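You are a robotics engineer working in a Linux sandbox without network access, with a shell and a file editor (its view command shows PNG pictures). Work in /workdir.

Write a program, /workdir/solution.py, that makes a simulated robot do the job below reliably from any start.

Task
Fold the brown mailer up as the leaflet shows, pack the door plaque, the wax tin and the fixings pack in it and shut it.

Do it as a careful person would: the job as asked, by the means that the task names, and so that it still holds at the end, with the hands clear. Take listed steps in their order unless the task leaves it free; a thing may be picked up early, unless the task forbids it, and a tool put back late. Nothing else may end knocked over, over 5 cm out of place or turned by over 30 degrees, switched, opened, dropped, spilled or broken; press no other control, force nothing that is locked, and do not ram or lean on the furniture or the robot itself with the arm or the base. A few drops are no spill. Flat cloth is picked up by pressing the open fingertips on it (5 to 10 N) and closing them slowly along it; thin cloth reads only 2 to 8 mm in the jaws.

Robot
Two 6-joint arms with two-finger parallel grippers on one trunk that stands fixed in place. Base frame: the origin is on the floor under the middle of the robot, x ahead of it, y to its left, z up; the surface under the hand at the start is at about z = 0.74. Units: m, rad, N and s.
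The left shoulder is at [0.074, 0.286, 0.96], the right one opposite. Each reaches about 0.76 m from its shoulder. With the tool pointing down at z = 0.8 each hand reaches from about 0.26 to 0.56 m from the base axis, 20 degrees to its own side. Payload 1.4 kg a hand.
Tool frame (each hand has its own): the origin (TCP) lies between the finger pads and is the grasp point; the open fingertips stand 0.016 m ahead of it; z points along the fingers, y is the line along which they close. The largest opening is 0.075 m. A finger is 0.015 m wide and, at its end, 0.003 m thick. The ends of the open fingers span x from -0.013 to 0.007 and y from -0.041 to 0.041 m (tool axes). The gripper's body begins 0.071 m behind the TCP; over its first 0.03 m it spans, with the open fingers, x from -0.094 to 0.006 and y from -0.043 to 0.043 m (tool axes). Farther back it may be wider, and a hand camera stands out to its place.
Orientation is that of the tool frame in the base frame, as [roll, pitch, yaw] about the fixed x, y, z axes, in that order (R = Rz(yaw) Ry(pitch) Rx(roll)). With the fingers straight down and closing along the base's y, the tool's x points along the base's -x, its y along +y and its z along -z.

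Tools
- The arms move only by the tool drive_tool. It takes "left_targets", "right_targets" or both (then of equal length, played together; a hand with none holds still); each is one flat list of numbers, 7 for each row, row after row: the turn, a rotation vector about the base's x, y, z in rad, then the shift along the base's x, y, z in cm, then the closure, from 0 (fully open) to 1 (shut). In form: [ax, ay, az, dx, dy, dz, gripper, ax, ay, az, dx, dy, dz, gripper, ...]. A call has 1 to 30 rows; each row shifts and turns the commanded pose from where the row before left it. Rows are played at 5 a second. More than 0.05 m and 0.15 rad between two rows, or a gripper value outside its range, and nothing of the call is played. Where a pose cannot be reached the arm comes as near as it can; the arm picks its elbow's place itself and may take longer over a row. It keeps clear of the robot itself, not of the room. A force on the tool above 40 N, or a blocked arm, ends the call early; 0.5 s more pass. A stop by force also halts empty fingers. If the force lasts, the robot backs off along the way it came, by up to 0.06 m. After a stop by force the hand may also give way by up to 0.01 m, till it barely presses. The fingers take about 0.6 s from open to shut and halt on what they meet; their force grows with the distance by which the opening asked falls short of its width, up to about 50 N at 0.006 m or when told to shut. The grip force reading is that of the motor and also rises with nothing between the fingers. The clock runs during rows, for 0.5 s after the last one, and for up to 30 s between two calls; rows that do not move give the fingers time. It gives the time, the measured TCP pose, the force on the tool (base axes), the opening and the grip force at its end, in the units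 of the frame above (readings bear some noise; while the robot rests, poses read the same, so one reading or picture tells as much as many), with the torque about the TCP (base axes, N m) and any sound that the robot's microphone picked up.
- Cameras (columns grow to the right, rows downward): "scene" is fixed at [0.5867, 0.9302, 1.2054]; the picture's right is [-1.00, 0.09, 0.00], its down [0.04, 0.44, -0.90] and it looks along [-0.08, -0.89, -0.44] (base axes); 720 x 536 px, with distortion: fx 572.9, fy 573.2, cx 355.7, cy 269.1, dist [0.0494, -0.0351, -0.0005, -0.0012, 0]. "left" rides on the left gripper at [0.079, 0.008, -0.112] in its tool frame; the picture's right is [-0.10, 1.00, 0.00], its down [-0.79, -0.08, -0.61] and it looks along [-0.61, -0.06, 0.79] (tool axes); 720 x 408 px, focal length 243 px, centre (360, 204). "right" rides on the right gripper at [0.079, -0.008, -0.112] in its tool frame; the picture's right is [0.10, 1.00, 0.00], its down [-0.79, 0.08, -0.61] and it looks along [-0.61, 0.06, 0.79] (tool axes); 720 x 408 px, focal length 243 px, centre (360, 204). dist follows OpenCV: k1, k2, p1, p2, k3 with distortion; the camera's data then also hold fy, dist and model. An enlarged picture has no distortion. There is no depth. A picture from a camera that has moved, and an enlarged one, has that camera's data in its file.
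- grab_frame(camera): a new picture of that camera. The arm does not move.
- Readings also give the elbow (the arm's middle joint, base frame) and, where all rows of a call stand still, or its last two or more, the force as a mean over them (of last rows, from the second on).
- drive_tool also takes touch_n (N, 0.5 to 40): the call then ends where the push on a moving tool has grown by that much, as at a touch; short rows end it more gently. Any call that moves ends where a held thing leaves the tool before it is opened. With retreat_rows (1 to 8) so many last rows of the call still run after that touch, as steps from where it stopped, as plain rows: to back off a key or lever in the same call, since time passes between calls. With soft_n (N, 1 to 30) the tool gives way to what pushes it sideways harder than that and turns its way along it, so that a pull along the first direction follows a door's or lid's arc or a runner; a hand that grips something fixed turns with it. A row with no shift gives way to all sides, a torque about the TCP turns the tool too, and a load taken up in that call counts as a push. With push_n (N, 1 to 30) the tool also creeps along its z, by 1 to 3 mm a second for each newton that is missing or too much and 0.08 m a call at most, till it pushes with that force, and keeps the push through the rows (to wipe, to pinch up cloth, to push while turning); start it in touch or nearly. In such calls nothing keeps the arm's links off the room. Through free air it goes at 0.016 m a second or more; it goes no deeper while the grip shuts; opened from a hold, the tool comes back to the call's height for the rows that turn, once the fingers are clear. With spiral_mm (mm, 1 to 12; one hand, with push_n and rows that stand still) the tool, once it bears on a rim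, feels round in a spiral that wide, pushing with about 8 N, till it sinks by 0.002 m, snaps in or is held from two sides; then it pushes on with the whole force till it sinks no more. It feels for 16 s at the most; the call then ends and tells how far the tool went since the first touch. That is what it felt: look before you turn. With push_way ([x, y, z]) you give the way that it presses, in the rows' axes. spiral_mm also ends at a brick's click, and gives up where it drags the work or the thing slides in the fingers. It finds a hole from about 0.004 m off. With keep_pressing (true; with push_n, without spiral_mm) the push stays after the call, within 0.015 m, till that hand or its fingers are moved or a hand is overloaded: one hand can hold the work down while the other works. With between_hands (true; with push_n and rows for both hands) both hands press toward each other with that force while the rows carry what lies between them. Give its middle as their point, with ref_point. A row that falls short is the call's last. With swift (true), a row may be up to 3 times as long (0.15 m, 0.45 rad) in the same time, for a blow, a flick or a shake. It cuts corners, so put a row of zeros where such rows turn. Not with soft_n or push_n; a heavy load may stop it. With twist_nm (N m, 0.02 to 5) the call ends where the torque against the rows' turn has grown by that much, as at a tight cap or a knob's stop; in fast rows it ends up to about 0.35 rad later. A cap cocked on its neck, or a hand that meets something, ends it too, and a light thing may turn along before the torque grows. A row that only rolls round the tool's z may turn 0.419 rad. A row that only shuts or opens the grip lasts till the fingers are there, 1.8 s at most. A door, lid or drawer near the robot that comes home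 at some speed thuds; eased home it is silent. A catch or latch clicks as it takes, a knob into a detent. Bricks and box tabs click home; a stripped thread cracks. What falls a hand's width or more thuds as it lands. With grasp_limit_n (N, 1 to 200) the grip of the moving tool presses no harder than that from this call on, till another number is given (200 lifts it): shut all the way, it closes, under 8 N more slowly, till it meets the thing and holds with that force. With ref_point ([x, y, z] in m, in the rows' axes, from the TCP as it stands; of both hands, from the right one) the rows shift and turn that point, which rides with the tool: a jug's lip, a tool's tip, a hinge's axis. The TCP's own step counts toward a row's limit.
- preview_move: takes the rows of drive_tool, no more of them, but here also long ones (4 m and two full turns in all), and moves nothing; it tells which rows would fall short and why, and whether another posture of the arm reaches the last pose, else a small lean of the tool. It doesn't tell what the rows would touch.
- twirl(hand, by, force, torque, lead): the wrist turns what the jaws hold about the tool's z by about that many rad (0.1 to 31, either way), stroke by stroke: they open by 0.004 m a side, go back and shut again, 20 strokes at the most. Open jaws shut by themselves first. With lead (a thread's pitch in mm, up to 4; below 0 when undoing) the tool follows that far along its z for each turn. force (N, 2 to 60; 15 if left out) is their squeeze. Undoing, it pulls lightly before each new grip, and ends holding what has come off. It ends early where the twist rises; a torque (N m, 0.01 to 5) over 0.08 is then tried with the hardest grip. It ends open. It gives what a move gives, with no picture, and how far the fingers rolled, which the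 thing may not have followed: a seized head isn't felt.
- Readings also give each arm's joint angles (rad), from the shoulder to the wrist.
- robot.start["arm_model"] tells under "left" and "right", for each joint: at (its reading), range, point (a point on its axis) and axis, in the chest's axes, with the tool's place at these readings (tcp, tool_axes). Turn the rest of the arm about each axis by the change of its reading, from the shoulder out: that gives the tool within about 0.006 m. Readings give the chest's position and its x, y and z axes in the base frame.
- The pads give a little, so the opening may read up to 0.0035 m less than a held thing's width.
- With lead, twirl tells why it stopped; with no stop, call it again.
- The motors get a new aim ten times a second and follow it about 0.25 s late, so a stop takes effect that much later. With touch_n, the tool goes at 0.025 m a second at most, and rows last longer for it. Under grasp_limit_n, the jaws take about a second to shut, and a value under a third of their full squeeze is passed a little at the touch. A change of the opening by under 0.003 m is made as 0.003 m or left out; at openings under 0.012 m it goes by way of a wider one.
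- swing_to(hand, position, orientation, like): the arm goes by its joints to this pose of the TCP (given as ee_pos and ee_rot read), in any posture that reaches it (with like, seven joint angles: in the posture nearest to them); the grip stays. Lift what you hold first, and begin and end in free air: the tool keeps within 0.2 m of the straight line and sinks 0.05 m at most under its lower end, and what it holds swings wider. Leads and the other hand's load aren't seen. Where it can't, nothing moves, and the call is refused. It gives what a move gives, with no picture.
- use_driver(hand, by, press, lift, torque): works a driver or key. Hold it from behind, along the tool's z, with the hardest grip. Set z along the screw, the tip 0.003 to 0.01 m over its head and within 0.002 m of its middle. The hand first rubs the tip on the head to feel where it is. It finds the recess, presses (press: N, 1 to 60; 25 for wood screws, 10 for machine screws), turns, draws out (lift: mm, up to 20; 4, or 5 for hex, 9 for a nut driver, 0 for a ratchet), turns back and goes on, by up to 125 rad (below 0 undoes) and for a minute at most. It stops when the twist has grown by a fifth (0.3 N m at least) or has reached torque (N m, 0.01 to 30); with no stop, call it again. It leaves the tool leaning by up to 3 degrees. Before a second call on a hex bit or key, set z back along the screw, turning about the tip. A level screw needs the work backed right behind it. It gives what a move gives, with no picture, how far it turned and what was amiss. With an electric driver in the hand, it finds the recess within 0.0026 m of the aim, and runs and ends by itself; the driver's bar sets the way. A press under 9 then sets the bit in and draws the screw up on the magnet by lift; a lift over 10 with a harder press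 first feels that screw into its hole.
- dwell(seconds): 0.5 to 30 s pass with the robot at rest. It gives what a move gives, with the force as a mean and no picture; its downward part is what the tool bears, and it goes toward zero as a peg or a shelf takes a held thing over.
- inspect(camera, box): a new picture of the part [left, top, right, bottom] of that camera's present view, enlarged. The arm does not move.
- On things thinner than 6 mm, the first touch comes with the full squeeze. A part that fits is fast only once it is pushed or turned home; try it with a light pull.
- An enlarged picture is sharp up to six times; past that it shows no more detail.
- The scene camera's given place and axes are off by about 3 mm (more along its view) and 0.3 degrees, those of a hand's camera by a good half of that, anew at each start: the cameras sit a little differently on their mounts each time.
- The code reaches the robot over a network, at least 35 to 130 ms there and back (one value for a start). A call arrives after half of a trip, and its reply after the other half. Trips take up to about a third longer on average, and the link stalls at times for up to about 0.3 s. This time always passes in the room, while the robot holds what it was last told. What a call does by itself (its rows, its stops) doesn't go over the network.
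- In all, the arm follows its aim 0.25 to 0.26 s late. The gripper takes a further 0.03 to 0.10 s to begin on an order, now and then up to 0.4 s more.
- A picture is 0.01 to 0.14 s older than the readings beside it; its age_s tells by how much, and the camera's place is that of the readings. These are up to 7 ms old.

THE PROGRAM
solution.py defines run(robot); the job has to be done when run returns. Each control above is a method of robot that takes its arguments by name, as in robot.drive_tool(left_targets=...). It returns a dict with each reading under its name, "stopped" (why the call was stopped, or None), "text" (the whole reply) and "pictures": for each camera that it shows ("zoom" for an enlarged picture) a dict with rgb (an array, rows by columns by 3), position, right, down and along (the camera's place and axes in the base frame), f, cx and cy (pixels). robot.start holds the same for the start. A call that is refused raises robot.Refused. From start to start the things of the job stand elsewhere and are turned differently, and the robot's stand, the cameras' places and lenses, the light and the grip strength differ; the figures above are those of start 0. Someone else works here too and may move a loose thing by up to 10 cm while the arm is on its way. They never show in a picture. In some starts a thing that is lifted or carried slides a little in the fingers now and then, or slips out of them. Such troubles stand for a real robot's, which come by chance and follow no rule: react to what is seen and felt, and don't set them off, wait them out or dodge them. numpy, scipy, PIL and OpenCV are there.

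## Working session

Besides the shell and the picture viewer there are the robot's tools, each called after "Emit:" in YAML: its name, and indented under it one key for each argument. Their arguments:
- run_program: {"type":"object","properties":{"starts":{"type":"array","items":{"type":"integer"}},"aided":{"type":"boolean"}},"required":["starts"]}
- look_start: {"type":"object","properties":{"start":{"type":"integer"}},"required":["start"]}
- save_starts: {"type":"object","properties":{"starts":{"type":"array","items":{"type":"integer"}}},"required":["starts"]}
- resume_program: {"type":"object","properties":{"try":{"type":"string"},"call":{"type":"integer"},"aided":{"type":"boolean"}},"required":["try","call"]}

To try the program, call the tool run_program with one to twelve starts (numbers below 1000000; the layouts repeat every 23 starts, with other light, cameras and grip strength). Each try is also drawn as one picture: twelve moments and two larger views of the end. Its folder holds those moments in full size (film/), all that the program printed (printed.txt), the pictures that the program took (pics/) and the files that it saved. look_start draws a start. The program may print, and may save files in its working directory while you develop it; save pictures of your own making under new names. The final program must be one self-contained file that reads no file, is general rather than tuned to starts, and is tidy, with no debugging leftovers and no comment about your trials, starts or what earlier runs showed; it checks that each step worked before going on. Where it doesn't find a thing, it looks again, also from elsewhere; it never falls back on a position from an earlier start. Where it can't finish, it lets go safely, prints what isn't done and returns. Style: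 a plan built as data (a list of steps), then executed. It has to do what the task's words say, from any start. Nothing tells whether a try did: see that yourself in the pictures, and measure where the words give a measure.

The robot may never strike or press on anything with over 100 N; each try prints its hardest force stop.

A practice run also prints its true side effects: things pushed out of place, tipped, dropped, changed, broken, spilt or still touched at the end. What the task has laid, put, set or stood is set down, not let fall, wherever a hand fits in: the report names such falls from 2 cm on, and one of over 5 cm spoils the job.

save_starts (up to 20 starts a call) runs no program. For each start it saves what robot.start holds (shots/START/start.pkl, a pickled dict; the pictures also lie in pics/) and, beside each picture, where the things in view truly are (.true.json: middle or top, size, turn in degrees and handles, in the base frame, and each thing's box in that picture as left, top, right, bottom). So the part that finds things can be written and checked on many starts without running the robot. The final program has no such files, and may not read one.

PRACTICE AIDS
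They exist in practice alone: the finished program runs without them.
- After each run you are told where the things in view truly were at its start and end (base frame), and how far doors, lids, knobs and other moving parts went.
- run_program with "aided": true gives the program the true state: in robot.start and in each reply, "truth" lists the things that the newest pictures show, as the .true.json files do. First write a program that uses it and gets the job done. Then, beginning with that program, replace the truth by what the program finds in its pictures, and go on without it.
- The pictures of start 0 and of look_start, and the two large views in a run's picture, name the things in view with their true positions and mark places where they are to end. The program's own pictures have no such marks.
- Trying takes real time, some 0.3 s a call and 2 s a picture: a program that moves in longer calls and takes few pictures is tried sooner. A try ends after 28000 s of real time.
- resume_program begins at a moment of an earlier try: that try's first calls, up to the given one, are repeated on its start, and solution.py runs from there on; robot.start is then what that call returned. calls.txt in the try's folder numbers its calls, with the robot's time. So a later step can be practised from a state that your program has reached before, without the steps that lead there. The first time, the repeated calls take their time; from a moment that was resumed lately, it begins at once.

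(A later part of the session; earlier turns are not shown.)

```bash
cd /workdir && cat dev/model.py dev/job.py dev/plan.py
```

```text
# The blank in millimetres: u along its length, v toward the lid, w up from the middle of the card.
# Each panel has its parent, the direction in which it leaves its crease, the crease's place and its outline.
def mirrored(half):
    return half + [(-u, v) for u, v in reversed(half) if u]


PANELS = {
    "base": (None, None, 0, mirrored([(108.4, -66.4), (108.4, 66.4)])),
    "front": ("base", (0, -1), 66.4, mirrored([(0, -128.5), (6, -130.3), (10, -134.5), (11, -139.5),
                                               (104.9, -139.5), (104.9, -66.4)])),
    "back": ("base", (0, 1), 66.4, mirrored([(104.9, 66.4), (104.9, 139.5)])),
    "lid": ("back", (0, 1), 139.5, mirrored([(97, 139.5), (97, 269)])),
    "tuck": ("lid", (0, 1), 269, mirrored([(92.5, 269), (92.5, 316), (90, 326), (83, 333), (73, 336)])),
}
EAR = [(104.9, 69.5), (163, 69.5), (167.5, 74), (167.5, 122), (142, 135), (104.9, 137.5)]
WING = [(97, 141), (110, 144), (120, 149), (131, 158), (140, 168), (151, 181), (161.5, 197), (161.5, 240), (97, 263)]
INNER = [(188.2, -64), (259.5, -61), (259.5, -47), (263, -45), (263, -26), (259.5, -24),
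         (259.5, 24), (263, 26), (263, 45), (259.5, 47), (259.5, 61), (188.2, 64)]
SIDES = {"right": 1, "left": -1}
for side, sign in SIDES.items():
    for name, parent, crease, outline in (
            ("front ear", "front", 104.9, [(u, -v) for u, v in reversed(EAR)]),
            ("back ear", "back", 104.9, EAR),
            ("wing", "lid", 97, WING),
            ("outer", "base", 108.4, [(108.4, -68), (181.3, -68), (181.3, 68), (108.4, 68)]),
            ("top", side + " outer", 181.3, [(181.3, -64), (188.2, -64), (188.2, 64), (181.3, 64)]),
            ("inner", side + " top", 188.2, INNER)):
        PANELS[f"{side} {name}"] = (parent, (sign, 0), crease, [(sign * u, v) for u, v in outline[::sign]])
HALF_CARD = 1.5
BOARD, THICK = TABLE + 0.017, 0.016
# Length and width of each thing, its place along the mailer and the hand's sideways lean there.
THINGS = {"door plaque": (0.100, 0.050, -57, 12), "wax tin": (0.050, 0.050, 4, 4), "fixings pack": (0.065, 0.042, 62, -8)}


class Mailer:
    """The mailer's place on the table and the angles of its creases, in degrees."""

    def __init__(self, centre, yaw, angles=None):
        self.centre, self.yaw = np.array([centre[0], centre[1], TABLE + HALF_CARD / 1000]), yaw
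        self.angles = dict.fromkeys(PANELS, 0.0) if angles is None else angles
        self.axes = turn(UP * np.radians(yaw))
        self.frames = {}

    def bent(self, changes):
        return Mailer(self.centre, self.yaw, {**self.angles, **changes})

    def tipped(self, pivot, spin):
        """The mailer turned as a whole about a point of its base."""
        copy, pivot = self.bent({}), self.at(pivot)
        copy.axes, copy.centre = turn(spin) @ self.axes, pivot + turn(spin) @ (self.centre - pivot)
        return copy

    def frame(self, panel):
        """The turn and shift that take a point of the flat blank to where it is on this panel."""
        if panel not in self.frames:
            parent, way, crease, _ = PANELS[panel]
            r, t = self.axes, self.centre
            if parent:
                r, t = self.frame(parent)
                fold = turn(np.array([way[1], -way[0], 0]) * np.radians(self.angles[panel]))
                pivot = np.array([way[0], way[1], 0]) * crease / 1000
                r, t = r @ fold, t + r @ (pivot - fold @ pivot)
            self.frames[panel] = r, t
        return self.frames[panel]

    def at(self, point, panel="base"):
        r, t = self.frame(panel)
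        return np.asarray(point, float) @ r.T / 1000 + t

    def along(self, way, panel="base"):
        return self.frame(panel)[0] @ np.asarray(way, float)

    def tool(self, heading, dip, roll, panel="base"):
        """Fingers that point along heading (from u toward v) and dip, rolled from having the camera beneath them."""
        heading, dip, roll = np.radians([heading, dip, roll])
        level = np.array([np.cos(heading), np.sin(heading), 0])
        z, x = level * np.cos(dip) - UP * np.sin(dip), -level * np.sin(dip) - UP * np.cos(dip)
        return self.frame(panel)[0] @ turn(z * roll) @ frame(z, x)

    def corners(self):
        return np.vstack([self.at([[u, v, 0] for u, v in outline], panel) for panel, (_, _, _, outline) in PANELS.items()])

    def slabs(self):
        """Each panel as a thin block: its middle, axes and half sizes."""
        blocks = []
        for panel, (_, _, _, outline) in PANELS.items():
            low, high = np.min(outline, 0), np.max(outline, 0)
            blocks.append((self.at([*(low + high) / 2, 0], panel), self.frame(panel)[0], np.r_[(high - low) / 2, HALF_CARD] / 1000))
        return blocks


HOME = {"left": np.array([0.30, 0.50, 0.97]), "right": np.array([0.32, -0.24, 0.97])}
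WORLD = Mailer((0, 0), 0)
# Poses from which a hand looks at the blank: offset from its middle (m), then heading, dip and roll.
SURVEY = {"left": [(-0.15, 0.17, 0.21, -15, 60, 0), (0.12, 0.14, 0.11, -55, 40, -50), (0.0, 0.02, 0.11, 55, 45, 175),
                   (-0.17, 0.09, 0.14, -110, 60, 165), (-0.13, -0.16, 0.10, -160, 60, 165), (0.03, -0.05, 0.12, 55, 35, -10),
                   (-0.04, -0.04, 0.14, -20, 65, 80), (-0.04, 0.04, 0.14, -20, 65, -80)],
          "right": [(-0.03, -0.26, 0.12, 90, 30, 0), (0.07, -0.12, 0.24, 50, 50, -95), (0.11, -0.20, 0.10, 65, 30, -65),
                    (-0.01, -0.28, 0.13, -40, 30, -55), (-0.10, -0.17, 0.10, 130, 50, 155), (-0.17, -0.04, 0.16, 75, 30, 85)]}
# Fingertip places and attitudes from which a hand looks over the mailer, and over the things.
OVER_MAILER = {"left": [(0.27, 0.40, 0.98, -30, 65, 0), (0.27, 0.27, 1.0, -20, 75, 0)],
               "right": [(0.28, 0.0, 0.98, 60, 65, 0), (0.28, 0.1, 1.0, 50, 65, 0)]}
OVER_THINGS = [(0.5, -0.17, 1.02, 80, 50, 160), (0.38, -0.22, 1.02, -40, 70, -160), (0.35, -0.02, 0.97, -30, 65, 180), (0.24, 0.0, 1.02, 90, 65, 125)]


class Hands:
    """What the steps share: the mailer as last seen, looking, and the ways of holding it."""

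    def __init__(self, robot):
        self.body = Body(robot)
        self.eyes = Eyes(self.body)
        self.mailer, self.attempt, self.front_hold = None, 0, {}
        self.known = dict.fromkeys(NAMES, 0.0)
        self.places, self.packed = {}, {}

    def fly(self, hand, tip, axes, grip=1):
        body, arm, other = self.body, self.body.arms[hand], HANDS[hand == "left"]
        if not arm.load:
            self.release(hand)
        body.obstacles = self.mailer.slabs() if self.mailer else []
        body.obstacles += [(centre, np.eye(3), np.array([0.05, 0.05, THICK / 2])) for centre, _ in self.places.values()]
        goal, miss = arm.reach(tip, axes)
        body.worst = max(getattr(body, "worst", 0), miss)
        if body.clearance(hand, goal[None], OPEN * (1 - grip))[0, 0] < 0.02 and not body.arms[other].busy and tip is not HOME[hand]:
            self.home(other)
        body.fly(hand, goal, grip)

    def home(self, *hands):
        for hand in hands:
            arm = self.body.arms[hand]
            out = unit((HOME[hand] - arm.points[0]) * [1, 1, 0])
            if np.linalg.norm(arm.pose()[0] - HOME[hand]) > 0.02:
                self.fly(hand, HOME[hand], frame(0.2 * out - UP, -out))

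    def look(self, changes=None, extra=None):
        """Fit the mailer to new pictures; changes are the angles that the last move should have left."""
        changes, before = changes or {}, self.mailer.bent(self.known)
        for name in changes:
            self.known.pop(name, None)
        guess = before.bent(changes)
        doubts = {name: 0.7 if name in self.known else 8 if name in changes else 2.5 if name in ("lid", "tuck") else 5 for name in NAMES}
        doubts.update(place=0.008, yaw=2.5)
        worked = [name for name in changes if abs(changes[name] - before.angles[name]) > 6]
        for attempt in range(3):
            views = [self.eyes.view("scene", np.vstack([guess.corners(), before.corners()]))]
            for hand, arm in self.body.arms.items():
                place, axes = arm.camera()
                if (hand == extra or self.eyes.count(hand) >= 4) and unit(guess.at([0, 30, 40]) - place) @ axes[:, 2] > 0.45:
                    views.append(self.eyes.view(hand))
            guesses = [guess]
            if len(self.known) == len(NAMES):
                guesses.append(find_blank(views[:1] if extra else views))
            if worked:
                guesses += [before, before.bent({name: (changes[name] + before.angles[name]) / 2 for name in changes})]
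            fit = best_fit(guesses, views, doubts, worked, self.body.random)
            self.saw(fit, guess, views, worked)
            free = [hand for hand, arm in self.body.arms.items() if not arm.busy and self.eyes.count(hand) >= 4]
            if fit.clear(worked) or attempt == 2 or not free:
                break
            hand = free[attempt % len(free)]
            self.fly(hand, np.array(OVER_MAILER[hand][attempt][:3]), WORLD.tool(*OVER_MAILER[hand][attempt][3:]))
        if fit.overall < 0.4:
            raise Trouble("the mailer is not as expected")
        self.mailer = fit.m
        if fit.clear([]):
            self.eyes.learn(fit)

    def easy(self, hand, tip):
        """Tool axes that the arm takes at this place without strain: upright near by, leaning farther out."""
        out = (tip - self.body.arms[hand].points[0]) * [1, 1, 0]
        slant = np.interp(np.linalg.norm(out), [0.40, 0.48, 0.58, 0.66], [0, 0.25, 0.6, 0.95])
        return frame(unit(out) * np.sin(slant) - UP * np.cos(slant), -out - UP * 0.1)

    def pin(self, hand, point, axes, force, away, above=0.02):
        """Pin the card to the table; away is how the hand is to leave it (m, in the mailer's axes)."""
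        body, arm, tip = self.body, self.body.arms[hand], self.mailer.at([*point, HALF_CARD])
        if arm.busy != ("pin", point, away):
            self.fly(hand, tip + UP * above, axes)
            body.settle(hand, within=0.002)
            arm.busy = ("pin", point, away)
            body.move(**{hand: [Way(tip + UP * 0.001, step=0.007), Way(force=-UP * force / 3), Way(force=-UP * force)]})
            self.note("hold", hand)

    def back_off(self, hand, away):
        arm = self.body.arms[hand]
        self.body.move(**{hand: [Way(force=np.zeros(3)), Way(arm.pose(arm.aim)[0] + self.mailer.along(away))]})

    def on_front(self, hand, m, height=121, lift=0.0, press=0.0):
        """The holding hand's waypoint on the front wall."""
        u, slant = self.front_hold[hand]
        upright = turn(m.along([np.radians(90 - m.angles["front"]), 0, 0]))
        tip = m.at([u, -height, 0], "front") + UP * lift + m.along([0, 0.133 - np.sqrt(0.133 ** 2 - lift ** 2), 0])
        return Way(tip, upright @ m.tool(90 - 90 * np.sign(slant), abs(slant), 0), force=-UP * press, step=0.014)

    def hold_front(self, hand, u, slant):
        """Take the front wall by its top and stand it upright."""
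        body, arm = self.body, self.body.arms[hand]
        if arm.busy == ("front", u, slant) and arm.gap > 0.0012:
            return
        self.release(hand)
        self.home(HANDS[hand == "left"])
        self.look()
        m, self.front_hold = self.mailer, {hand: (u, slant)}
        first = self.on_front(hand, m, 165)
        self.fly(hand, first.tip, first.axes, 0.5)
        body.move(**{hand: [self.on_front(hand, m)]})
        body.settle(hand, within=0.003)
        arm.busy = ("front", u, slant)
        body.move(**{hand: [Way(grip=1)]}, squeeze=40)
        self.mailer = m.bent({"front": max(87, m.angles["front"])})
        body.move(**{hand: [self.on_front(hand, self.mailer)]})
        self.note("grasp", hand)
        if not 0.0012 < arm.gap < 0.006:
            raise Trouble("the front wall is not in the hand")

    def astride(self, side, u, w, grip=None, force=0, dip=90, v=10, lean=35):
        m, sign = self.mailer, SIDES[side]
        axes = turn(m.along([np.radians(lean), 0, 0])) @ m.tool(90 + 90 * sign, dip, sign * 90)
        return Way(m.at([sign * u, v, w]), axes, grip, -UP * force, step=0.009)

    def hold_side(self, side):
        """Pinch a finished side wall."""
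        if self.body.arms[side].busy != ("side",):
            first = self.astride(side, 105, 100, v=-40)
            self.fly(side, first.tip, first.axes, grip_for(0.04))
            self.body.arms[side].busy = ("side",)
            self.body.move(**{side: [self.astride(side, 105, 25), Way(grip=1), Way()]}, squeeze=40)

    def release(self, *hands):
        for hand in hands:
            arm = self.body.arms[hand]
            busy, arm.busy = arm.busy or (None,), None
            if busy[0] == "pin":
                self.back_off(hand, busy[2])
            elif busy[0] == "front":
                self.body.move(**{hand: [self.on_front(hand, self.mailer), Way(grip=0.5), Way(), self.on_front(hand, self.mailer, 170)]})
                if self.known.get("left inner") == 0:
                    self.mailer = self.mailer.bent({"front": 78})
            elif busy[0] == "side":
                self.body.move(**{hand: [Way(grip=grip_for(0.04)), Way(), self.astride(hand, 105, 100, v=-40)]})

    def withdraw(self):
        """After trouble: stop pushing, let go of the card, and take both hands clear."""
        body = self.body
        for hand, arm in body.arms.items():
            arm.rest()
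            if arm.load and arm.gap < 0.03:
                arm.load, arm.busy = [], None
            with suppress(Trouble, body.robot.Refused):
                body.sync(hand)
        for hand, arm in body.arms.items():
            tip, axes = arm.pose()[:2]
            if not arm.load and np.linalg.norm(tip - HOME[hand]) > 0.03:
                grip, arm.busy = grip_for(arm.gap + 0.025) if arm.grip == 1 and arm.gap > 0.0012 else arm.grip, None
                with suppress(Trouble, body.robot.Refused):
                    body.move(**{hand: [Way(grip=grip), Way(), Way(tip - axes[:, 2] * 0.04 + UP * 0.012)]})
                    body.sync(hand)
        for hand in HANDS + HANDS:
            with suppress(Trouble, body.robot.Refused):
                self.home(hand)


def folded(panel, low, high=180):
    return lambda job: low <= job.mailer.angles[panel] <= high


def lies_at(x, y, yaw, within=0.013):
    return lambda job: np.linalg.norm(job.mailer.centre[:2] - (x, y)) < within and abs(job.mailer.yaw - yaw) < 4


def packed(name):
    return lambda job: name in job.packed


def lid_off_table(job):
    return job.mailer.at([0, 305, 0], "tuck")[2] > TABLE + 0.017


# A step is repeated till its test passes; without a test, till it meets no trouble.
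Step = namedtuple("Step", "name action arguments test tries", defaults=((), None, 3))
FLAT_PLACE, EAR_PLACE, FAR_PLACE = (0.415, 0.195, -23), (0.39, 0.315, -88), (0.39, 0.35, -87)
BOX_PLACE, SHUT_PLACE = (0.392, 0.175, -90), (0.378, 0.14, -97)
BY_LEFT, BY_RIGHT, BY_LEFT_LOW = ("left", -45, 77), ("right", 45, -68), ("left", -55, 48)
PLAN = [
    Step("find the blank", Job.find_mailer),
    Step("measure the left arm", Job.survey, ("left",)),
    Step("lay the blank out", Job.lay_out, FLAT_PLACE, lies_at(*FLAT_PLACE)),
    Step("measure the right arm", Job.survey, ("right",)),
    Step("bend the lid off the table", Job.raise_lid, (), lid_off_table, 6),
    Step("raise the back wall", Job.stand_back, (), folded("back", 32)),
    Step("fold the back wall up", Job.fold_back, (), folded("back", 80)),
    Step("crease the front wall", Job.crease_front, (), folded("front", 12)),
    Step("fold the front wall up", Job.fold_front, (), folded("front", 66)),
    Step("turn the mailer", Job.slide, (("left", -70, 77), [(0.39, 0.31, -40), EAR_PLACE], (0, 0.05, 0.03)), lies_at(*EAR_PLACE)),
    Step("fold the left back ear in", Job.fold_ear, ("left", "back", (20, 45, 230), (22, 50, 215), 138), folded("left back ear", 76)),
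    Step("fold the left front ear in", Job.fold_ear, ("left", "front", (28, 25, -65), (14, 35, -85), 127), folded("left front ear", 76)),
    Step("fold the right back ear in", Job.fold_ear, ("right", "back", (188, 21, -62), (166, 37, -52), 143), folded("right back ear", 76)),
    Step("fold the right front ear in", Job.fold_ear, ("right", "front", (180, 29, -50), (195, 28, -58), 142), folded("right front ear", 76)),
    Step("make room on the right", Job.slide, (BY_LEFT, [FAR_PLACE]), lies_at(*FAR_PLACE)),
    Step("raise the right side wall", Job.raise_side, ("right", BY_LEFT), folded("right outer", 28)),
    Step("bring the mailer to the middle", Job.slide, (BY_LEFT, [BOX_PLACE], (0, 0.15, 0.04)), lies_at(*BOX_PLACE)),
    Step("raise the left side wall", Job.raise_side, ("left", BY_RIGHT), folded("left outer", 28)),
    Step("draw the back wall upright", Job.right_back, (BY_RIGHT,), folded("back", 83)),
    Step("roll the left inner wall down", Job.roll_side, ("left", BY_RIGHT), None, 2),
    Step("roll the right inner wall down", Job.roll_side, ("right",), None, 2),
    *[Step(f"pack the {name}", Job.pack, (name,), packed(name), 5) for name in THINGS],
    Step("set the box straight", Job.slide, (BY_RIGHT, [(0.39, 0.145, -88)]), lies_at(0.39, 0.145, -88)),
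    Step("fold the left wing", Job.fold_wing, ("left", BY_RIGHT), folded("left wing", 78)),
    Step("fold the right wing", Job.fold_wing, ("right", BY_LEFT_LOW), folded("right wing", 78)),
    Step("fold the tuck", Job.crease_tuck, (BY_LEFT_LOW,), folded("tuck", 45)),
    Step("turn the box", Job.slide, (BY_LEFT_LOW, [SHUT_PLACE], (0, 0, 0.005)), lies_at(*SHUT_PLACE)),
    Step("shut the lid", Job.shut_lid, (), folded("lid", 86), 1),
    Step("take the hands clear", Job.home, HANDS),
]


def carry_out(job, step):
    for job.attempt in range(step.tries):
        log("==", step.name, job.attempt or "")
        try:
            step.action(job, *step.arguments)
            if not step.test:
                return True
        except (Trouble, job.body.robot.Refused) as trouble:
            print(f"Trouble while trying to {step.name}: {trouble}")
            log("TROUBLE", trouble)
            job.withdraw()
            with suppress(Trouble, job.body.robot.Refused):
                if job.mailer:
                    job.look()
        if step.test and step.test(job):
            return True
    return False


def execute(job, steps):
    for k, step in enumerate(steps):
        if not carry_out(job, step):
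            job.withdraw()
            print("Not done: " + "; ".join(later.name for later in steps[k:]))
            log("GAVE UP", step.name)
            return
        job.passed(step)
    print("The mailer is folded, packed and shut.")
```

```bash
cd /workdir && sed -n 1,310p dev/steps.py
```

```text
def leaning(heading, lean, side):
    """Fingers that point down, lean toward a heading (rad) and sideways (degrees), and close across that heading."""
    ahead = turn(UP * heading)[:, 0]
    return turn(ahead * np.radians(side)) @ turn(cross(ahead, UP) * np.radians(lean)) @ frame(-UP, -ahead)


def arc(m, hinge, panel, point, angles, axes, moment=0.0, step=0.012):
    """Waypoints that keep the fingertips on a point of a panel while a crease folds through these angles."""
    parent, way, crease, _ = PANELS[hinge]
    ways = []
    for angle, twist in zip(angles, np.broadcast_to(moment, len(angles))):
        tip = m.bent({hinge: angle}).at(point, panel)
        swing = cross(m.along([way[1], -way[0], 0], parent), tip - m.at([way[0] * crease, way[1] * crease, 0], parent))
        ways.append(Way(tip, axes(angle), force=swing * twist / (swing @ swing), step=step))
    return ways


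def sweep(start, end, pitch):
    """Angles from just past start to end, at most pitch apart."""
    return np.linspace(start, end, max(2, int(np.ceil(abs(end - start) / pitch)) + 1))[1:]


class Job(Hands):
    """The steps of the plan."""

    def find_mailer(self):
        self.home("left", "right")
        views = [self.eyes.view(name) for name in ("scene", *HANDS)[:1 + 2 * self.attempt]]
        self.mailer = find_blank(views)
        self.look()

    def survey(self, hand):
        """Look at the blank from many sides, to learn how far the hand is from where it reads."""
        body, arm = self.body, self.body.arms[hand]
        self.home(HANDS[hand == "left"])
        for pose in SURVEY[hand]:
            tip, axes = self.mailer.at([0, 55, 0]) + pose[:3] + UP * 0.02 * self.attempt, WORLD.tool(*pose[3:])
            for shift in (0, 0.05, -0.05, 0.1):
                place = tip + unit((tip - arm.points[0]) * [1, 1, 0]) * shift
                q = arm.at_ease(place, axes)
                if q is not None and q[2] > 0.8 and body.clearance(hand, q[None], 0).min() > 0.035:
                    self.fly(hand, place, axes)
                    self.look(extra=hand)
                    break
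            if self.eyes.count(hand) >= 7:
                break
        self.home(hand)
        self.note("free", hand)
        if self.eyes.count(hand) < 5:
            raise Trouble(f"the {hand} camera does not see the blank well")

    def drag(self, point, places, force):
        """Press a fingertip on the card and draw it through these places."""
        tip = self.mailer.at([*point, HALF_CARD])
        self.pin("left", tuple(point), self.easy("left", tip), force, (0, 0, 0.03))
        ways = []
        for place in places:
            place = np.r_[place[:2], tip[2]]
            pull = (unit(place - tip) * 0.45 - UP) * force
            ways += [Way(force=pull)] * (not ways) + [Way(place, self.easy("left", place), force=pull, step=0.016)]
            tip = place
        self.body.move(left=ways + [Way(force=-UP * force)])
        self.note("dragged", "left")
        self.release("left")

    def shift(self, goal):
        """Slide the flat blank without turning it; the card follows the finger only in part."""
        m = self.mailer
        way = np.r_[goal - m.centre[:2], 0]
        way *= min(1.35, 0.17 / np.linalg.norm(way))
        point = np.array([-20, 30]) - (m.axes.T @ way)[:2] * 150
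        self.drag(point, [m.at([*point, 0]) + way], 12)
        self.mailer = Mailer(m.centre + way / 1.35, m.yaw)

    def swivel(self, by):
        """Turn the flat blank by drawing its left wing round the point on which its weight lets it pivot."""
        m = self.mailer
        point, pivot = ((-108, 243) if by > 0 else (-145, 205)), m.at([90, -40, 0])
        lever, by = m.at([*point, 0]) - pivot, np.clip(by * 1.35, -12, 22)
        self.drag(point, [pivot + turn(UP * np.radians(a)) @ lever for a in np.linspace(0, by, 4)[1:]], 8)
        self.mailer = Mailer(pivot + turn(UP * np.radians(by / 1.35)) @ (m.centre - pivot), m.yaw + by / 1.35)

    def lay_out(self, x, y, yaw):
        """Bring the flat blank to where both hands can work on it."""
        self.home("right")
        for _ in range(22):
            m = self.mailer
            turning = abs(yaw - m.yaw) > 3
            goal = np.array([np.interp(m.yaw, [-60, -35], ends) for ends in ((0.35, x + 0.01), (0.29, y))] if turning else [x, y])
            if np.linalg.norm(goal - m.centre[:2]) > (0.045 if turning else 0.008):
                self.shift(goal)
            elif turning:
                self.swivel(yaw - m.yaw)
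            else:
                return
            self.look()

    def pin_base(self):
        self.pin("right", (-30, -25), self.mailer.tool(94, 44, -90), 18, (0, 0, 0.04))

    def raise_lid(self):
        """Bend the flat lid up by the tuck's edge with the tip of an open finger, till its crease takes a set."""
        self.pin_base()
        self.look()
        body, m = self.body, self.mailer
        out = m.along([0, 1, 0])
        axes = frame(-UP - 0.1 * out, m.along([-1, 0, 0]))
        across = axes[:, 1] * np.sign(axes[:, 1] @ out) * OPEN / 2

        def stance(part, effort=1.0, down=0.0):
            back, lid, tuck, slant = [np.interp(part, [0, 1, 2], [0, *values]) for values in ((6, 1), (14, 32), (8, 8.5), (0.23, 0.26))]
            bent = m.bent({"back": back, "lid": lid, "tuck": tuck})
            force = bent.along([0, -1, slant], "tuck") * np.interp(part, [0.2, 1], [7, 10.5]) * effort - UP * down
            return Way(bent.at([-55, 336, -1.2], "tuck") - across, axes, force=np.r_[force, cross(across, force)],
                       step=np.interp(part, [0.04, 0.2, 0.6], [0.001, 0.003, 0.006]))

        first = stance(0)
        self.fly("left", first.tip + out * 0.011 + UP * 0.016, axes, 0)
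        body.settle("left")
        body.move(left=[Way(first.tip + out * 0.011, step=0.003), Way(force=-UP * 2), Way()])
        self.note("down", "left")
        body.move(left=[Way(first.tip, step=0.003)] + [stance(0, effort, 2.5) for effort in np.linspace(0, 1, 5)] + [Way()])
        self.note("in", "left")
        body.move(left=[stance(0, down=1.2), stance(0)] + [stance(part) for part in (0.04, 0.2, 0.6, 1)])
        self.note("yield", "left")
        body.move(left=[stance(part) for part in (1.5, 2)])
        body.wait(4)
        self.note("held", "left", "right")
        rest = stance(0.6, 0)
        body.move(left=[stance(1, 0.6), rest, Way(rest.tip + out * 0.02), Way(rest.tip + out * 0.02 + UP * 0.03)])
        body.sync("left")
        self.look({"back": 0, "lid": 9, "tuck": 1})
        self.note("free", "left")

    def stand_back(self):
        """Slip a finger under the tuck and swing lid and back wall up."""
        self.pin_base()
        body, m, point = self.body, self.mailer, (-72, 305, -5)

        def axes(angle):
            return m.tool(np.interp(angle, [10, 85], [-10, -35]), 26, -90)

        start, under = m.angles["back"], min(12, (m.at([0, 305, 0], "tuck")[2] - TABLE) * 1000 - 6)
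        self.fly("left", m.at([-107, 305, -under], "tuck"), axes(start))
        body.move(left=[Way(m.at([-72, 305, -under], "tuck"))])
        body.move(left=[Way(m.bent({"lid": 22}).at(point, "tuck"), force=UP)] +
                  arc(m.bent({"lid": 30, "tuck": 2}), "back", "tuck", point, sweep(start, 90, 15), axes, 0.3, 0.016))
        self.note("up", "left")
        body.wait(3)
        ways = arc(m.bent({"lid": 14}), "back", "tuck", point, (85, 65, 42), axes, 0, 0.02)
        body.move(left=ways + [Way(ways[-1].tip + m.along([-0.03, 0.02, 0]))])
        self.release("right")
        self.look({"back": 45, "lid": 12, "tuck": 1})
        self.note("free", "left")

    def overfold(self, hand, wall, point, axes, top):
        """Push a standing wall well past upright and hold it there, so that it springs back to nearly upright."""
        body, m = self.body, self.mailer
        angles = sweep(m.angles[wall], top, 10)
        body.move(**{hand: arc(m, wall, wall, point, [m.angles[wall] + 2], axes) +
                     arc(m, wall, wall, point, angles, axes, np.interp(angles, [135, 148], [0.3, 0.6]), 0.008)})
        body.settle(hand, within=0.002)
        body.wait(8)
        self.note("held", "left", "right")
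        body.move(**{hand: arc(m, wall, wall, point, np.linspace(top - 10, 0.6 * top - 8, 4), axes)})

    def fold_back(self):
        body, m, point = self.body, self.mailer, (0, 130, -4)

        def axes(angle):
            return m.tool(-64, np.interp(angle, [60, 150], [32, 70]), -80)

        self.pin("right", (25, -53), m.tool(92, 42, -90), 18, (0, -0.03, 0.04))
        first = m.bent({"back": m.angles["back"] - 8}).at(point, "back")
        self.fly("left", first + m.along([-0.02, 0.075, 0.025]), axes(m.angles["back"]))
        body.move(left=[Way(first + m.along([-0.01, 0.04, 0.01]), step=0.02), Way(first)])
        self.note("behind", "left")
        self.overfold("left", "back", point, axes, 151)
        self.back_off("left", (-0.01, 0.05, 0.04))
        self.release("right")
        self.look({"back": 88, "lid": 0, "tuck": 0, "left back ear": -20, "right back ear": -20})
        self.note("free", "left")

    def crease_front(self, top=38):
        """Pin the front wall and swing the rest of the box up by its tuck, so that the front crease takes a set."""
        body, m = self.body, self.mailer

        def stance(angle, height=314, pull=1.0):
            reared = m.tipped((0, -66.4, 0), m.along([np.radians(angle), 0, 0]))
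            axes = turn(m.along([np.radians(angle + m.angles["back"] + m.angles["lid"] - 90), 0, 0])) @ m.tool(0, 48, 0)
            return Way(reared.at([-5, height, 0], "tuck"), axes, force=reared.along(UP) * pull * np.interp(angle, [0, 14], [0, 2.8]))

        self.pin("right", (40, -85), m.tool(92, 46, -90), 14, (0, -0.05, 0.04))
        first = stance(0, 360)
        self.fly("left", first.tip, first.axes, 0.2)
        body.move(left=[stance(0), Way(grip=1)], squeeze=20)
        self.note("grasp", "left", "right")
        body.move(left=[stance(angle) for angle in np.linspace(0, top, 5)[1:]])
        body.wait(4)
        self.note("reared", "left", "right")
        body.move(left=[stance(angle, pull=0.3) for angle in (top * 0.8, top * 0.6)])
        self.release("right")
        body.move(left=[stance(angle, pull=0.2) for angle in (top * 0.3, 0)] + [Way(grip=0.4), stance(0, 365)])
        self.look({"front": 19})
        self.note("free", "left", "right")

    def fold_front(self):
        body, m, arm = self.body, self.mailer, self.body.arms["right"]

        def axes(angle):
            return m.tool(95, 46, 90)

        self.pin("left", (-65, 8), m.tool(15, 82, 15), 22, (-0.02, -0.01, 0.1), above=0.03)
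        start = m.at([27, -150, 16])
        self.fly("right", start, axes(0))
        if m.angles["front"] < 30:
            body.move(right=[Way(np.r_[start[:2], TABLE], step=0.004), Way(force=-UP * 2.5), Way()])
            self.note("table", "right")
            low = np.r_[start[:2], arm.pose()[0][2] + 0.006]
            body.move(right=[Way(low, force=np.zeros(3)), Way(low + m.along([0, 0.03, 0]), step=0.008)])
        self.overfold("right", "front", (27, -122, -4), axes, 136)
        self.back_off("right", (0, -0.05, 0.03))
        self.release("left")
        self.look({"front": 76})
        self.note("free", "right")

    def slide(self, hold, places, leave=None):
        """Slide the box by its front wall through these places; leave is the way to go from it then."""
        hand = hold[0]
        self.hold_front(*hold)
        if not self.body.arms[HANDS[hand == "left"]].busy:
            self.home(HANDS[hand == "left"])
        m, ways = self.mailer, []
        for place in places[-1:] if self.attempt and abs(m.yaw - places[-1][2]) < 30 else places:
            for x, y, yaw in np.linspace(np.r_[m.centre[:2], m.yaw], place, 5)[1:]:
                m = Mailer((x, y), yaw, m.angles)
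                ways.append(self.on_front(hand, m))
        self.body.move(**{hand: ways})
        self.mailer = m
        self.note("there", hand)
        if leave:
            self.release(hand)
        self.look()
        if leave:
            self.back_off(hand, leave)
        self.note("free", hand)

    def fold_ear(self, side, wall, early, late, top):
        """Sweep an ear round with one finger; early and late are the hand's attitudes at the start and the end."""
        body, m, sign, ear = self.body, self.mailer, SIDES[side], f"{side} {wall} ear"
        if side == "left":
            self.pin("right", (70, -5), m.tool(160, 42, 90), 18, (0.1, 0, 0.08))
        else:
            self.release("right")
            self.pin("left", (-40, -10), m.tool(20, 65, 0), 16, (0, 0.03, 0.12))

        def stance(angle, moment=0.1):
            upright = m.bent({wall: np.interp(angle, [30, 100], [m.angles[wall], 84])})
            point = (sign * 151, (1 if wall == "back" else -1) * np.interp(angle, [30, 120], [92, 82]), -4)
            axes = m.tool(*np.add(early, np.subtract(late, early) * np.clip(angle / 128, 0, 1)))
            return arc(upright, ear, ear, point, [angle], lambda _: axes, moment, 0.009)[0]

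        start, top = m.angles[ear], top + 6 * self.attempt
        first, behind = stance(start, 0), -unit(m.along(UP, ear) * [1, 1, 0])
        self.fly(side, first.tip + behind * 0.036 + UP * 0.008, first.axes)
        body.move(**{side: [Way(first.tip + behind * 0.015)]})
        body.settle(side, within=0.002)
        body.move(**{side: [first] + [stance(angle) for angle in sweep(start, top, 14)]})
        body.wait(6)
        self.note("top", side)
        ways = [stance(angle, 0) for angle in np.linspace(top - 15, 70, 4)]
        body.move(**{side: ways + [Way(ways[-1].tip - ways[-1].axes[:, 2] * 0.03)]})
        self.look({ear: 84})
        self.note("free", side)

    def raise_side(self, side, hold):
        """Tip the box up by its front wall, slip a finger under the side and push that up."""
        self.hold_front(*hold)
        body, m, sign, holder = self.body, self.mailer, SIDES[side], hold[0]
        wall, panel, point = side + " outer", side + " inner", (sign * 238, -30, -4)

        def axes(angle):
            return m.tool(90 + sign * np.interp(angle, [0, 90], [76, 83]), 42, sign * 90)

        start = m.angles[wall]
        under = m.at([sign * 238, -30, 9]) if start < 12 else m.at([sign * 238, -30, -14], panel)
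        self.fly(side, under + m.along([sign * 0.05, -0.005, 0.015 * (start < 12)]), axes(start))
        if start < 12:
            body.move(**{holder: [self.on_front(holder, m, lift=0.025), self.on_front(holder, m, lift=0.05)]})
            body.move(**{side: [Way(under + m.along([sign * 0.03, 0, 0.002])), Way(under)]})
            self.note("under", side, holder)
            body.move(**{holder: [self.on_front(holder, m, lift=0.025), self.on_front(holder, m), self.on_front(holder, m, press=5)],
                         side: arc(m, wall, panel, point, (5, 8, 10), axes, 0.1)})
        else:
            body.move(**{side: [Way(under)], holder: [self.on_front(holder, m, press=5)]})
        body.move(**{side: arc(m, wall, panel, point, sweep(max(start, 10), 90, 14), axes, 0.2, 0.014)})
        body.wait(6)
        self.note("up", side, holder)
        ways = arc(m, wall, panel, point, (75, 60, 42), axes, 0, 0.016)
        body.move(**{side: ways + [Way(ways[-1].tip + m.along([sign * 0.04, 0, 0]))]})
        self.look({wall: 42})
        self.note("free", side)

    def right_back(self, hold):
        """Hook a finger over the tuck and draw the back wall upright."""
        self.hold_front(*hold)
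        body, m = self.body, self.mailer
```

```bash
cd /workdir && sed -n 310,610p dev/steps.py
```

```text
        def stance(angle, height=312):
            return Way(m.bent({"back": angle}).at([-50, height, -14], "tuck"), m.tool(78, np.interp(angle, [55, 95], [56, 68]), 0), step=0.02)

        start = m.angles["back"] - 3
        first = stance(start, 355)
        self.fly("left", first.tip, first.axes)
        body.move(left=[stance(angle) for angle in np.linspace(start, 94 + 3 * self.attempt, 4)])
        self.note("drawn", "left")
        body.move(left=[stance(82), stance(74), stance(74, 360)])
        self.look({"back": 87, "lid": 2})
        self.note("free", "left")

    def roll_side(self, side, hold=None, gap=0.056):
        """Push the inner wall over the top with one finger, straddle the side, and seat its tabs."""
        if hold:
            self.hold_front(*hold)
        else:
            self.hold_side(HANDS[side == "left"])
            self.release(side)
            self.look()
        body, m, sign = self.body, self.mailer, SIDES[side]
        wall, panel, out = side + " outer", side + " inner", m.along([sign, 0, 0])

        def stance(fold, moment=0.2):
            bent = m.bent({wall: min(90 + fold, 90), side + " top": max(fold, 0), panel: 0})
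            axes = self.astride(side, 0, 0, dip=np.interp(fold, [-45, 0, 80], [42, 62, 90]), lean=np.interp(fold, [0, 80], [28, 35])).axes
            across = axes[:, 1] * np.sign(axes[:, 1] @ out) * gap / 2
            force = bent.along(UP, panel) * moment / np.interp(fold, [0, 10], [0.124, 0.051])
            return Way(bent.at([sign * 232, 5, -4], panel) + across, axes, force=np.r_[force, cross(-across, force)], step=0.01)

        start = m.angles[wall] - 90
        first = stance(start - 8, 0)
        self.fly(side, first.tip + out * 0.045, first.axes, grip_for(gap))
        body.move(**{side: [first] + [stance(fold) for fold in np.linspace(start + 5, 0, 4)]})
        self.note("upright", side)
        body.move(**{side: [stance(fold) for fold in (10, 25, 40, 55, 70, 82)]})
        self.note("82", side)
        body.move(**{side: [self.astride(side, *way) for way in ((87, 70, None, 3), (86, 50, None, 3), (86, 30, None, 1), (95, 29, grip_for(0.032)))]}, squeeze=200)
        self.note("32", side)
        self.seat_tabs(side)
        body.move(**{side: [Way(), Way()]}, squeeze=40)
        body.arms[side].busy = ("side",)
        self.known.update({wall: 89, side + " top": 81, panel: 99, side + " front ear": 90, side + " back ear": 90})
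        self.mailer = m.bent(self.known)
        self.note("free", side)

    def seat_tabs(self, side):
        """Pinch the doubled wall so that its tabs stand over their slots, ease the pinch, and press them in with the palm."""
        body = self.body
        for attempt in range(6):
            body.heard = ""
            body.move(**{side: [self.astride(side, 105, 28, 1), Way(), Way()]}, squeeze=200)
            body.wait(1)
            self.note("shut", side)
            if body.arms[side].gap < 0.005:
                break
            if body.arms[side].gap > 0.0105:
                body.move(**{side: [self.astride(side, 102, 24, grip_for(0.02))]})
                continue
            body.move(**{side: [Way()] * 3}, squeeze=3)
            body.move(**{side: [self.astride(side, 105, w, force=force) for w, force in ((19, 0), (14, 3), (13, 8), (13, 12 + attempt))]})
            for _ in range(3):
                body.wait(2)
                self.note("palm", side)
                if "click" in body.heard:
                    return body.move(**{side: [self.astride(side, 105, 22)]})
            body.move(**{side: [self.astride(side, 105, 28, grip_for(0.014))]})
        raise Trouble(f"the {side} tabs do not click")

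    def spot(self, view, name, near, within):
        """Where a view shows a thing, on the board or on the table, or None."""
        score, centre, heading = find_thing(view, name, near, within, BOARD + THICK)
        if score > 0.2 and (self.in_box(centre) or not on_board(view, name, centre, heading)):
            score, centre, heading = find_thing(view, name, centre, 0.03, TABLE + THICK + 0.003 * self.in_box(centre))
        self.found(name, score, centre, heading)
        return (centre, heading) if score > 0.45 else None

    def in_box(self, point):
        return bool((np.abs((point - self.mailer.centre) @ self.mailer.axes)[:2] < [0.095, 0.06]).all())

    def locate(self, name):
        for pose in OVER_THINGS:
            self.fly("right", np.array(pose[:3]), WORLD.tool(*pose[3:]))
            view = self.eyes.view("right")
            for other in THINGS:
                if other not in self.packed and other not in self.places:
                    place = self.spot(view, other, np.array([0.4, -0.1, 0]), 0.36)
                    if place:
                        self.places[other] = place
            if name in self.places:
                return
        raise Trouble(f"the {name} is not to be seen")

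    def grasp_of(self, name, centre, heading):
        """A hand and its attitude on a thing: as nearly as one reaches the attitude that it needs in the box."""
        length, width, _, side = THINGS[name]
        choices = [(abs(lean - 28) + 2 * abs(tilt - side / 2) + 14 * (hand == "left"), hand, way, lean, tilt) for hand in HANDS
                   for way in heading + np.arange(0, 6.2, np.pi if length > width else np.pi / 4)
                   for lean in (28, 36, 20, 12, 4, -4) for tilt in (side / 2, -5, 5, -11, 11)]
        self.body.obstacles = self.mailer.slabs()
        for _, hand, way, lean, tilt in sorted(choices):
            axes, arm = leaning(way, lean, tilt), self.body.arms[hand]
            joints = arm.at_ease(centre, axes)
            if joints is not None and self.body.clearance(hand, joints[None], OPEN)[0, 2:].min() > 0.008 and arm.at_ease(centre + UP * 0.045, axes) is not None:
                log("grasp", name, hand, round(np.degrees(way)), lean, tilt, np.round(joints, 2))
                return hand, axes
        raise Trouble(f"the {name} is out of reach")

    def pick(self, name):
        """Look at the thing again from just above it, since it may have been moved, then take it."""
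        body, (length, width) = self.body, THINGS[name][:2]
        for _ in range(6):
            if name not in self.places:
                self.locate(name)
            expected, heading = self.places[name]
            if self.in_box(expected):
                self.packed[name] = self.places.pop(name)
                return
            hand, axes = self.grasp_of(name, expected, heading)
            over, arm = np.r_[expected[:2], BOARD + 0.032], body.arms[hand]
            self.home(HANDS[hand == "left"])
            self.fly(hand, over + UP * 0.022, axes, grip_for(width + 0.022))
            body.move(**{hand: [Way(over, step=0.008)]})
            body.settle(hand)
            place = self.spot(self.eyes.view(hand), name, expected, 0.11)
            del self.places[name]
            if place:
                askew = (place[1] - heading + np.pi / 2) % np.pi - np.pi / 2 if length > width else 0
                if np.linalg.norm(place[0] - expected) < 0.015 and abs(askew) < 0.15:
                    break
                self.places[name] = place
            body.move(**{hand: [Way(over + UP * 0.025)]})
        else:
            raise Trouble(f"the {name} does not stay put")
        centre, axes = place[0], turn(UP * askew) @ axes
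        low = centre + UP * (abs(axes[2, 1]) * (width / 2 + 0.011) - 0.006)
        body.move(**{hand: [Way(np.r_[centre[:2], centre[2] + 0.022], axes, step=0.006), Way(low + UP * 0.006, step=0.007), Way(low, step=0.003), Way(force=-UP * 2), Way()]})
        self.note("board", hand)
        floor = arm.pose()[0][2] - low[2] + centre[2] - 0.006 - 0.002
        body.move(**{hand: [Way(np.r_[centre[:2], arm.pose()[0][2] + 0.001], force=np.zeros(3)), Way(grip=1)]}, squeeze=14)
        body.wait(0.5)
        self.note("grasp", hand)
        if abs(arm.gap - width) > 0.007:
            raise Trouble(f"the {name} is not in the hand")
        along = axes.T @ unit(cross(axes[:, 1], UP))
        arm.load = [(*along * k, width * 400) for k in np.linspace(-1, 1, 4) * (length - width * 0.7) * 500]
        arm.busy = ("thing", name, *arm.pose()[:2], floor)
        body.move(**{hand: [Way(centre + UP * 0.05)]})

    def put(self, hand, name):
        body, m, arm, (_, width, u, side) = self.body, self.mailer, self.body.arms[hand], THINGS[name]

        def above(w, ahead=0.0, **more):
            tilt = side + (hand == "right") * np.interp(w, [75, 112], [0, 10])
            return Way(m.at([u, 2 - ahead * 1000, w]), leaning(np.radians(m.yaw + 90), 28, tilt), **more)

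        first = above(112)
        self.fly(hand, first.tip, first.axes)
        self.note("over", hand)
        if abs(arm.gap - width) > 0.007:
            raise Trouble(f"the {name} has slipped out of the hand")
        ahead = self.overhang(hand, name)
        body.move(**{hand: [above(88, ahead)]})
        body.settle(hand, within=0.002)
        body.move(**{hand: [above(16, ahead), above(5, ahead, step=0.004), Way(force=-UP * 3), Way()]})
        self.note("down", hand)
        arm.load, arm.busy = [], None
        body.move(**{hand: [Way(grip=grip_for(width + 0.008), force=np.zeros(3)), Way(), above(30, ahead), above(100, step=0.016)]})
        self.packed[name] = m.at([u, 0, 10]), np.radians(m.yaw + 90)

    def overhang(self, hand, name):
        """How far the middle of the held thing lies ahead of the fingertips, seen as if it still lay where it was taken."""
        arm, view = self.body.arms[hand], self.eyes.view(hand)
        _, _, tip, axes, floor = arm.busy
        back = axes @ arm.pose()[1].T
        view.place, view.axes, view.balls = tip + back @ (view.place - arm.pose()[0]), back @ view.axes, (np.zeros((0, 3)), np.zeros(0))
        score, centre, _ = find_thing(view, name, tip, 0.03, floor + THICK)
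        pickle.dump(dict(raw=view.raw, place=view.place, axes=view.axes, tip=tip, floor=floor, name=name), open(f"held{self.body.robot.n:04d}.pkl", "wb"))
        ahead = unit(cross(axes[:, 1], UP))
        ahead = (centre - tip) @ ahead * np.sign(ahead @ -axes[:, 0])
        log("overhang", round(score, 2), round(ahead * 1000, 1))
        return float(np.clip(ahead, -0.02, 0.02)) if score > 0.35 else 0.0

    def pack(self, name):
        if not any(arm.load for arm in self.body.arms.values()):
            for hand in HANDS:
                self.home(hand)
            self.look()
            self.pick(name)
        for hand, arm in self.body.arms.items():
            if arm.load:
                self.put(hand, name)
                self.spot(self.eyes.view(hand), name, self.packed[name][0], 0.05)
                self.note("free", hand)

    def fold_wing(self, side, hold, gap=0.062):
        """Sweep a wing round with one finger while the other comes behind the lid, then squeeze it well over."""
        self.hold_front(*hold)
        self.look()
        body, m, sign, wing = self.body, self.mailer, SIDES[side], side + " wing"
        axes = m.tool(180, 12, 0) if side == "right" else m.tool(0, 40, 180)

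        def stance(out, ahead, height, push=(0, 0), gap=gap):
            across = m.along([0, 0, gap / 2], "lid")
            force = m.along([sign * push[0], 0, push[1]], "lid")
            return Way(m.at([sign * (97 + out), 139.5 + height, ahead], "lid") - across, axes, grip_for(gap), np.r_[force, cross(across, force)], 0.009)

        first = stance(50, -20, 58)
        self.fly(side, first.tip, axes, first.grip)
        body.settle(side, within=0.002)
        self.note("behind", side)
        ways = []
        for angle, radius, height, give in ((0, 50, 58, 0), (20, 50, 58, 8), (45, 50, 58, 11), (70, 50, 58, 11), (90, 47, 62, 6), (115, 48, 66, 0), (135, 55, 70, 0)):
            c, s = np.cos(np.radians(angle)), np.sin(np.radians(angle))
            ways += [stance(radius * c + 3 * s, radius * s - 3 * c + give, height, np.array([-s, c]) * 160 / radius * min(1, angle / 20)), Way()]
        body.move(**{side: ways})
        self.note("135", side)
        body.move(**{side: [stance(-48, 34, 70, gap=0.046), stance(-52, 26, 70, gap=0.029), Way()]})
        body.wait(6)
        self.note("held", side)
        body.move(**{side: [stance(-36, 27, 68, gap=0.034), stance(-15, 32, 66, gap=0.044), stance(25, 34, 64, gap=0.048)]})
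        self.look({wing: 89})
        self.note("free", side)

    def crease_tuck(self, hold, top=104):
        """Take the tuck by its end and roll it over."""
        self.hold_front(*hold)
        body, m = self.body, self.mailer

        def stance(angle, u=74, moment=0.0):
            axes = turn(m.along([np.radians(m.angles["back"] + m.angles["lid"] + angle - 90), 0, 0])) @ m.tool(180, 10, 0)
            return Way(m.bent({"tuck": angle}).at([u, 300, 0], "tuck"), axes, force=np.r_[0, 0, 0, m.along([moment, 0, 0])])

        start = m.angles["tuck"]
        first = stance(start, 120)
        self.fly("right", first.tip, first.axes, 0.45)
        body.move(right=[stance(start)])
        body.settle("right", within=0.002)
        body.move(right=[Way(grip=1)], squeeze=40)
        self.note("grasp", "right")
        body.move(right=[stance(angle, moment=0.26) for angle in sweep(start, top, 21)])
        body.wait(6)
        self.note("held", "right")
        body.move(right=[stance(80), stance(58), Way(grip=0.65), Way(), stance(58, 125)])
        self.look({"tuck": 57})
        self.note("free", "right")

    def back_stop(self, gap=0.06):
        """Stand one finger on the table behind the back wall and the other against that wall's top."""
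        body, m = self.body, self.mailer
        axes = m.tool(191, 32, 90)
        foot = -axes[:, 1] * np.sign(axes[2, 1]) * (gap / 2 + 0.002)
        self.fly("right", m.at([40, 95, 20]) - foot, axes, grip_for(gap))
        body.move(right=[Way(m.at([18, 90, 7]) - foot)])
        body.settle("right", within=0.002)
        body.arms["right"].busy = ("pin", None, (0.02, 0.02, 0.02))
        body.move(right=[Way(m.at([18, 81, 6]) - foot, step=0.004), Way(m.at([18, 81, -1.5]) - foot, step=0.004)] +
                  [Way(force=np.r_[-UP * force, cross(foot, -UP * force)]) for force in (3, 10)])
        self.look()
        self.note("free", "right")

    def shut_lid(self):
        """Fold the tuck between the fingertips, one on it and one on the lid, lead it in behind the front wall and press the lid down."""
        self.back_stop()
        body, m = self.body, self.mailer

        def attitude(dip):
            axes = m.tool(90, dip, 90)
            return axes, axes[:, 1] * np.sign(axes[:, 1] @ m.along([0, 1, 0]))

        def pinching(lid, tuck, dip, push=0.0):
            bent, (axes, across) = m.bent({"lid": lid, "tuck": tuck}), attitude(dip)
            near, normal = bent.at([0, 309, -2], "tuck"), bent.along(UP, "lid")
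            gap = min((bent.at([0, 269, -2], "lid") - near) @ normal / (across @ normal) + np.interp(tuck, [60, 115], [0.025, 0.002]), 0.07)
            return Way(near + across * gap / 2, axes, grip_for(gap), bent.along([0, -push, push / 4], "lid"), 0.008)

        def pressing(lid, dip, gap, along, down):
            bent, (axes, across) = m.bent({"lid": lid}), attitude(dip)
            force = bent.along([0, -along, down], "lid")
            return Way(bent.at([0, 227, -2], "lid") - across * gap / 2, axes, grip_for(gap), np.r_[force, cross(across * gap / 2, force) * (along < 4)], 0.008)

        lid, tuck = m.angles["lid"], m.angles["tuck"]
        first = pinching(lid, tuck, 80)
        self.fly("left", first.tip + UP * 0.03, first.axes, first.grip)
        body.settle("left", within=0.002)
        for way in ((lid, tuck, 80), (18, 78, 83, 3), (28, 96, 84, 5), (37, 110, 80, 7), (45, 120, 73, 8), (54, 120, 66, 8)):
            body.move(left=[pinching(*way)])
            self.note(str(way[:2]), "left")
        for way in ((62, 61, 0.045, 7, 2), (70, 59, 0.045, 7, 3), (76, 64, 0.046, 5, 3), (80, 76, 0.05, 3, 4), (84, 86, 0.058, 1, 5), (90, 86, 0.062, 0, 6), (90, 86, 0.062, 0, 11)):
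            body.move(left=[pressing(*way)])
            self.note(str(way[:2]), "left")
        body.wait(8)
        self.back_off("left", (0, 0, 0.06))
        self.release("right")
        self.mailer = m.bent({"lid": 58})
        body.wait(3)
        self.look({"lid": 91, "tuck": 90})
        self.note("free", "left")
```

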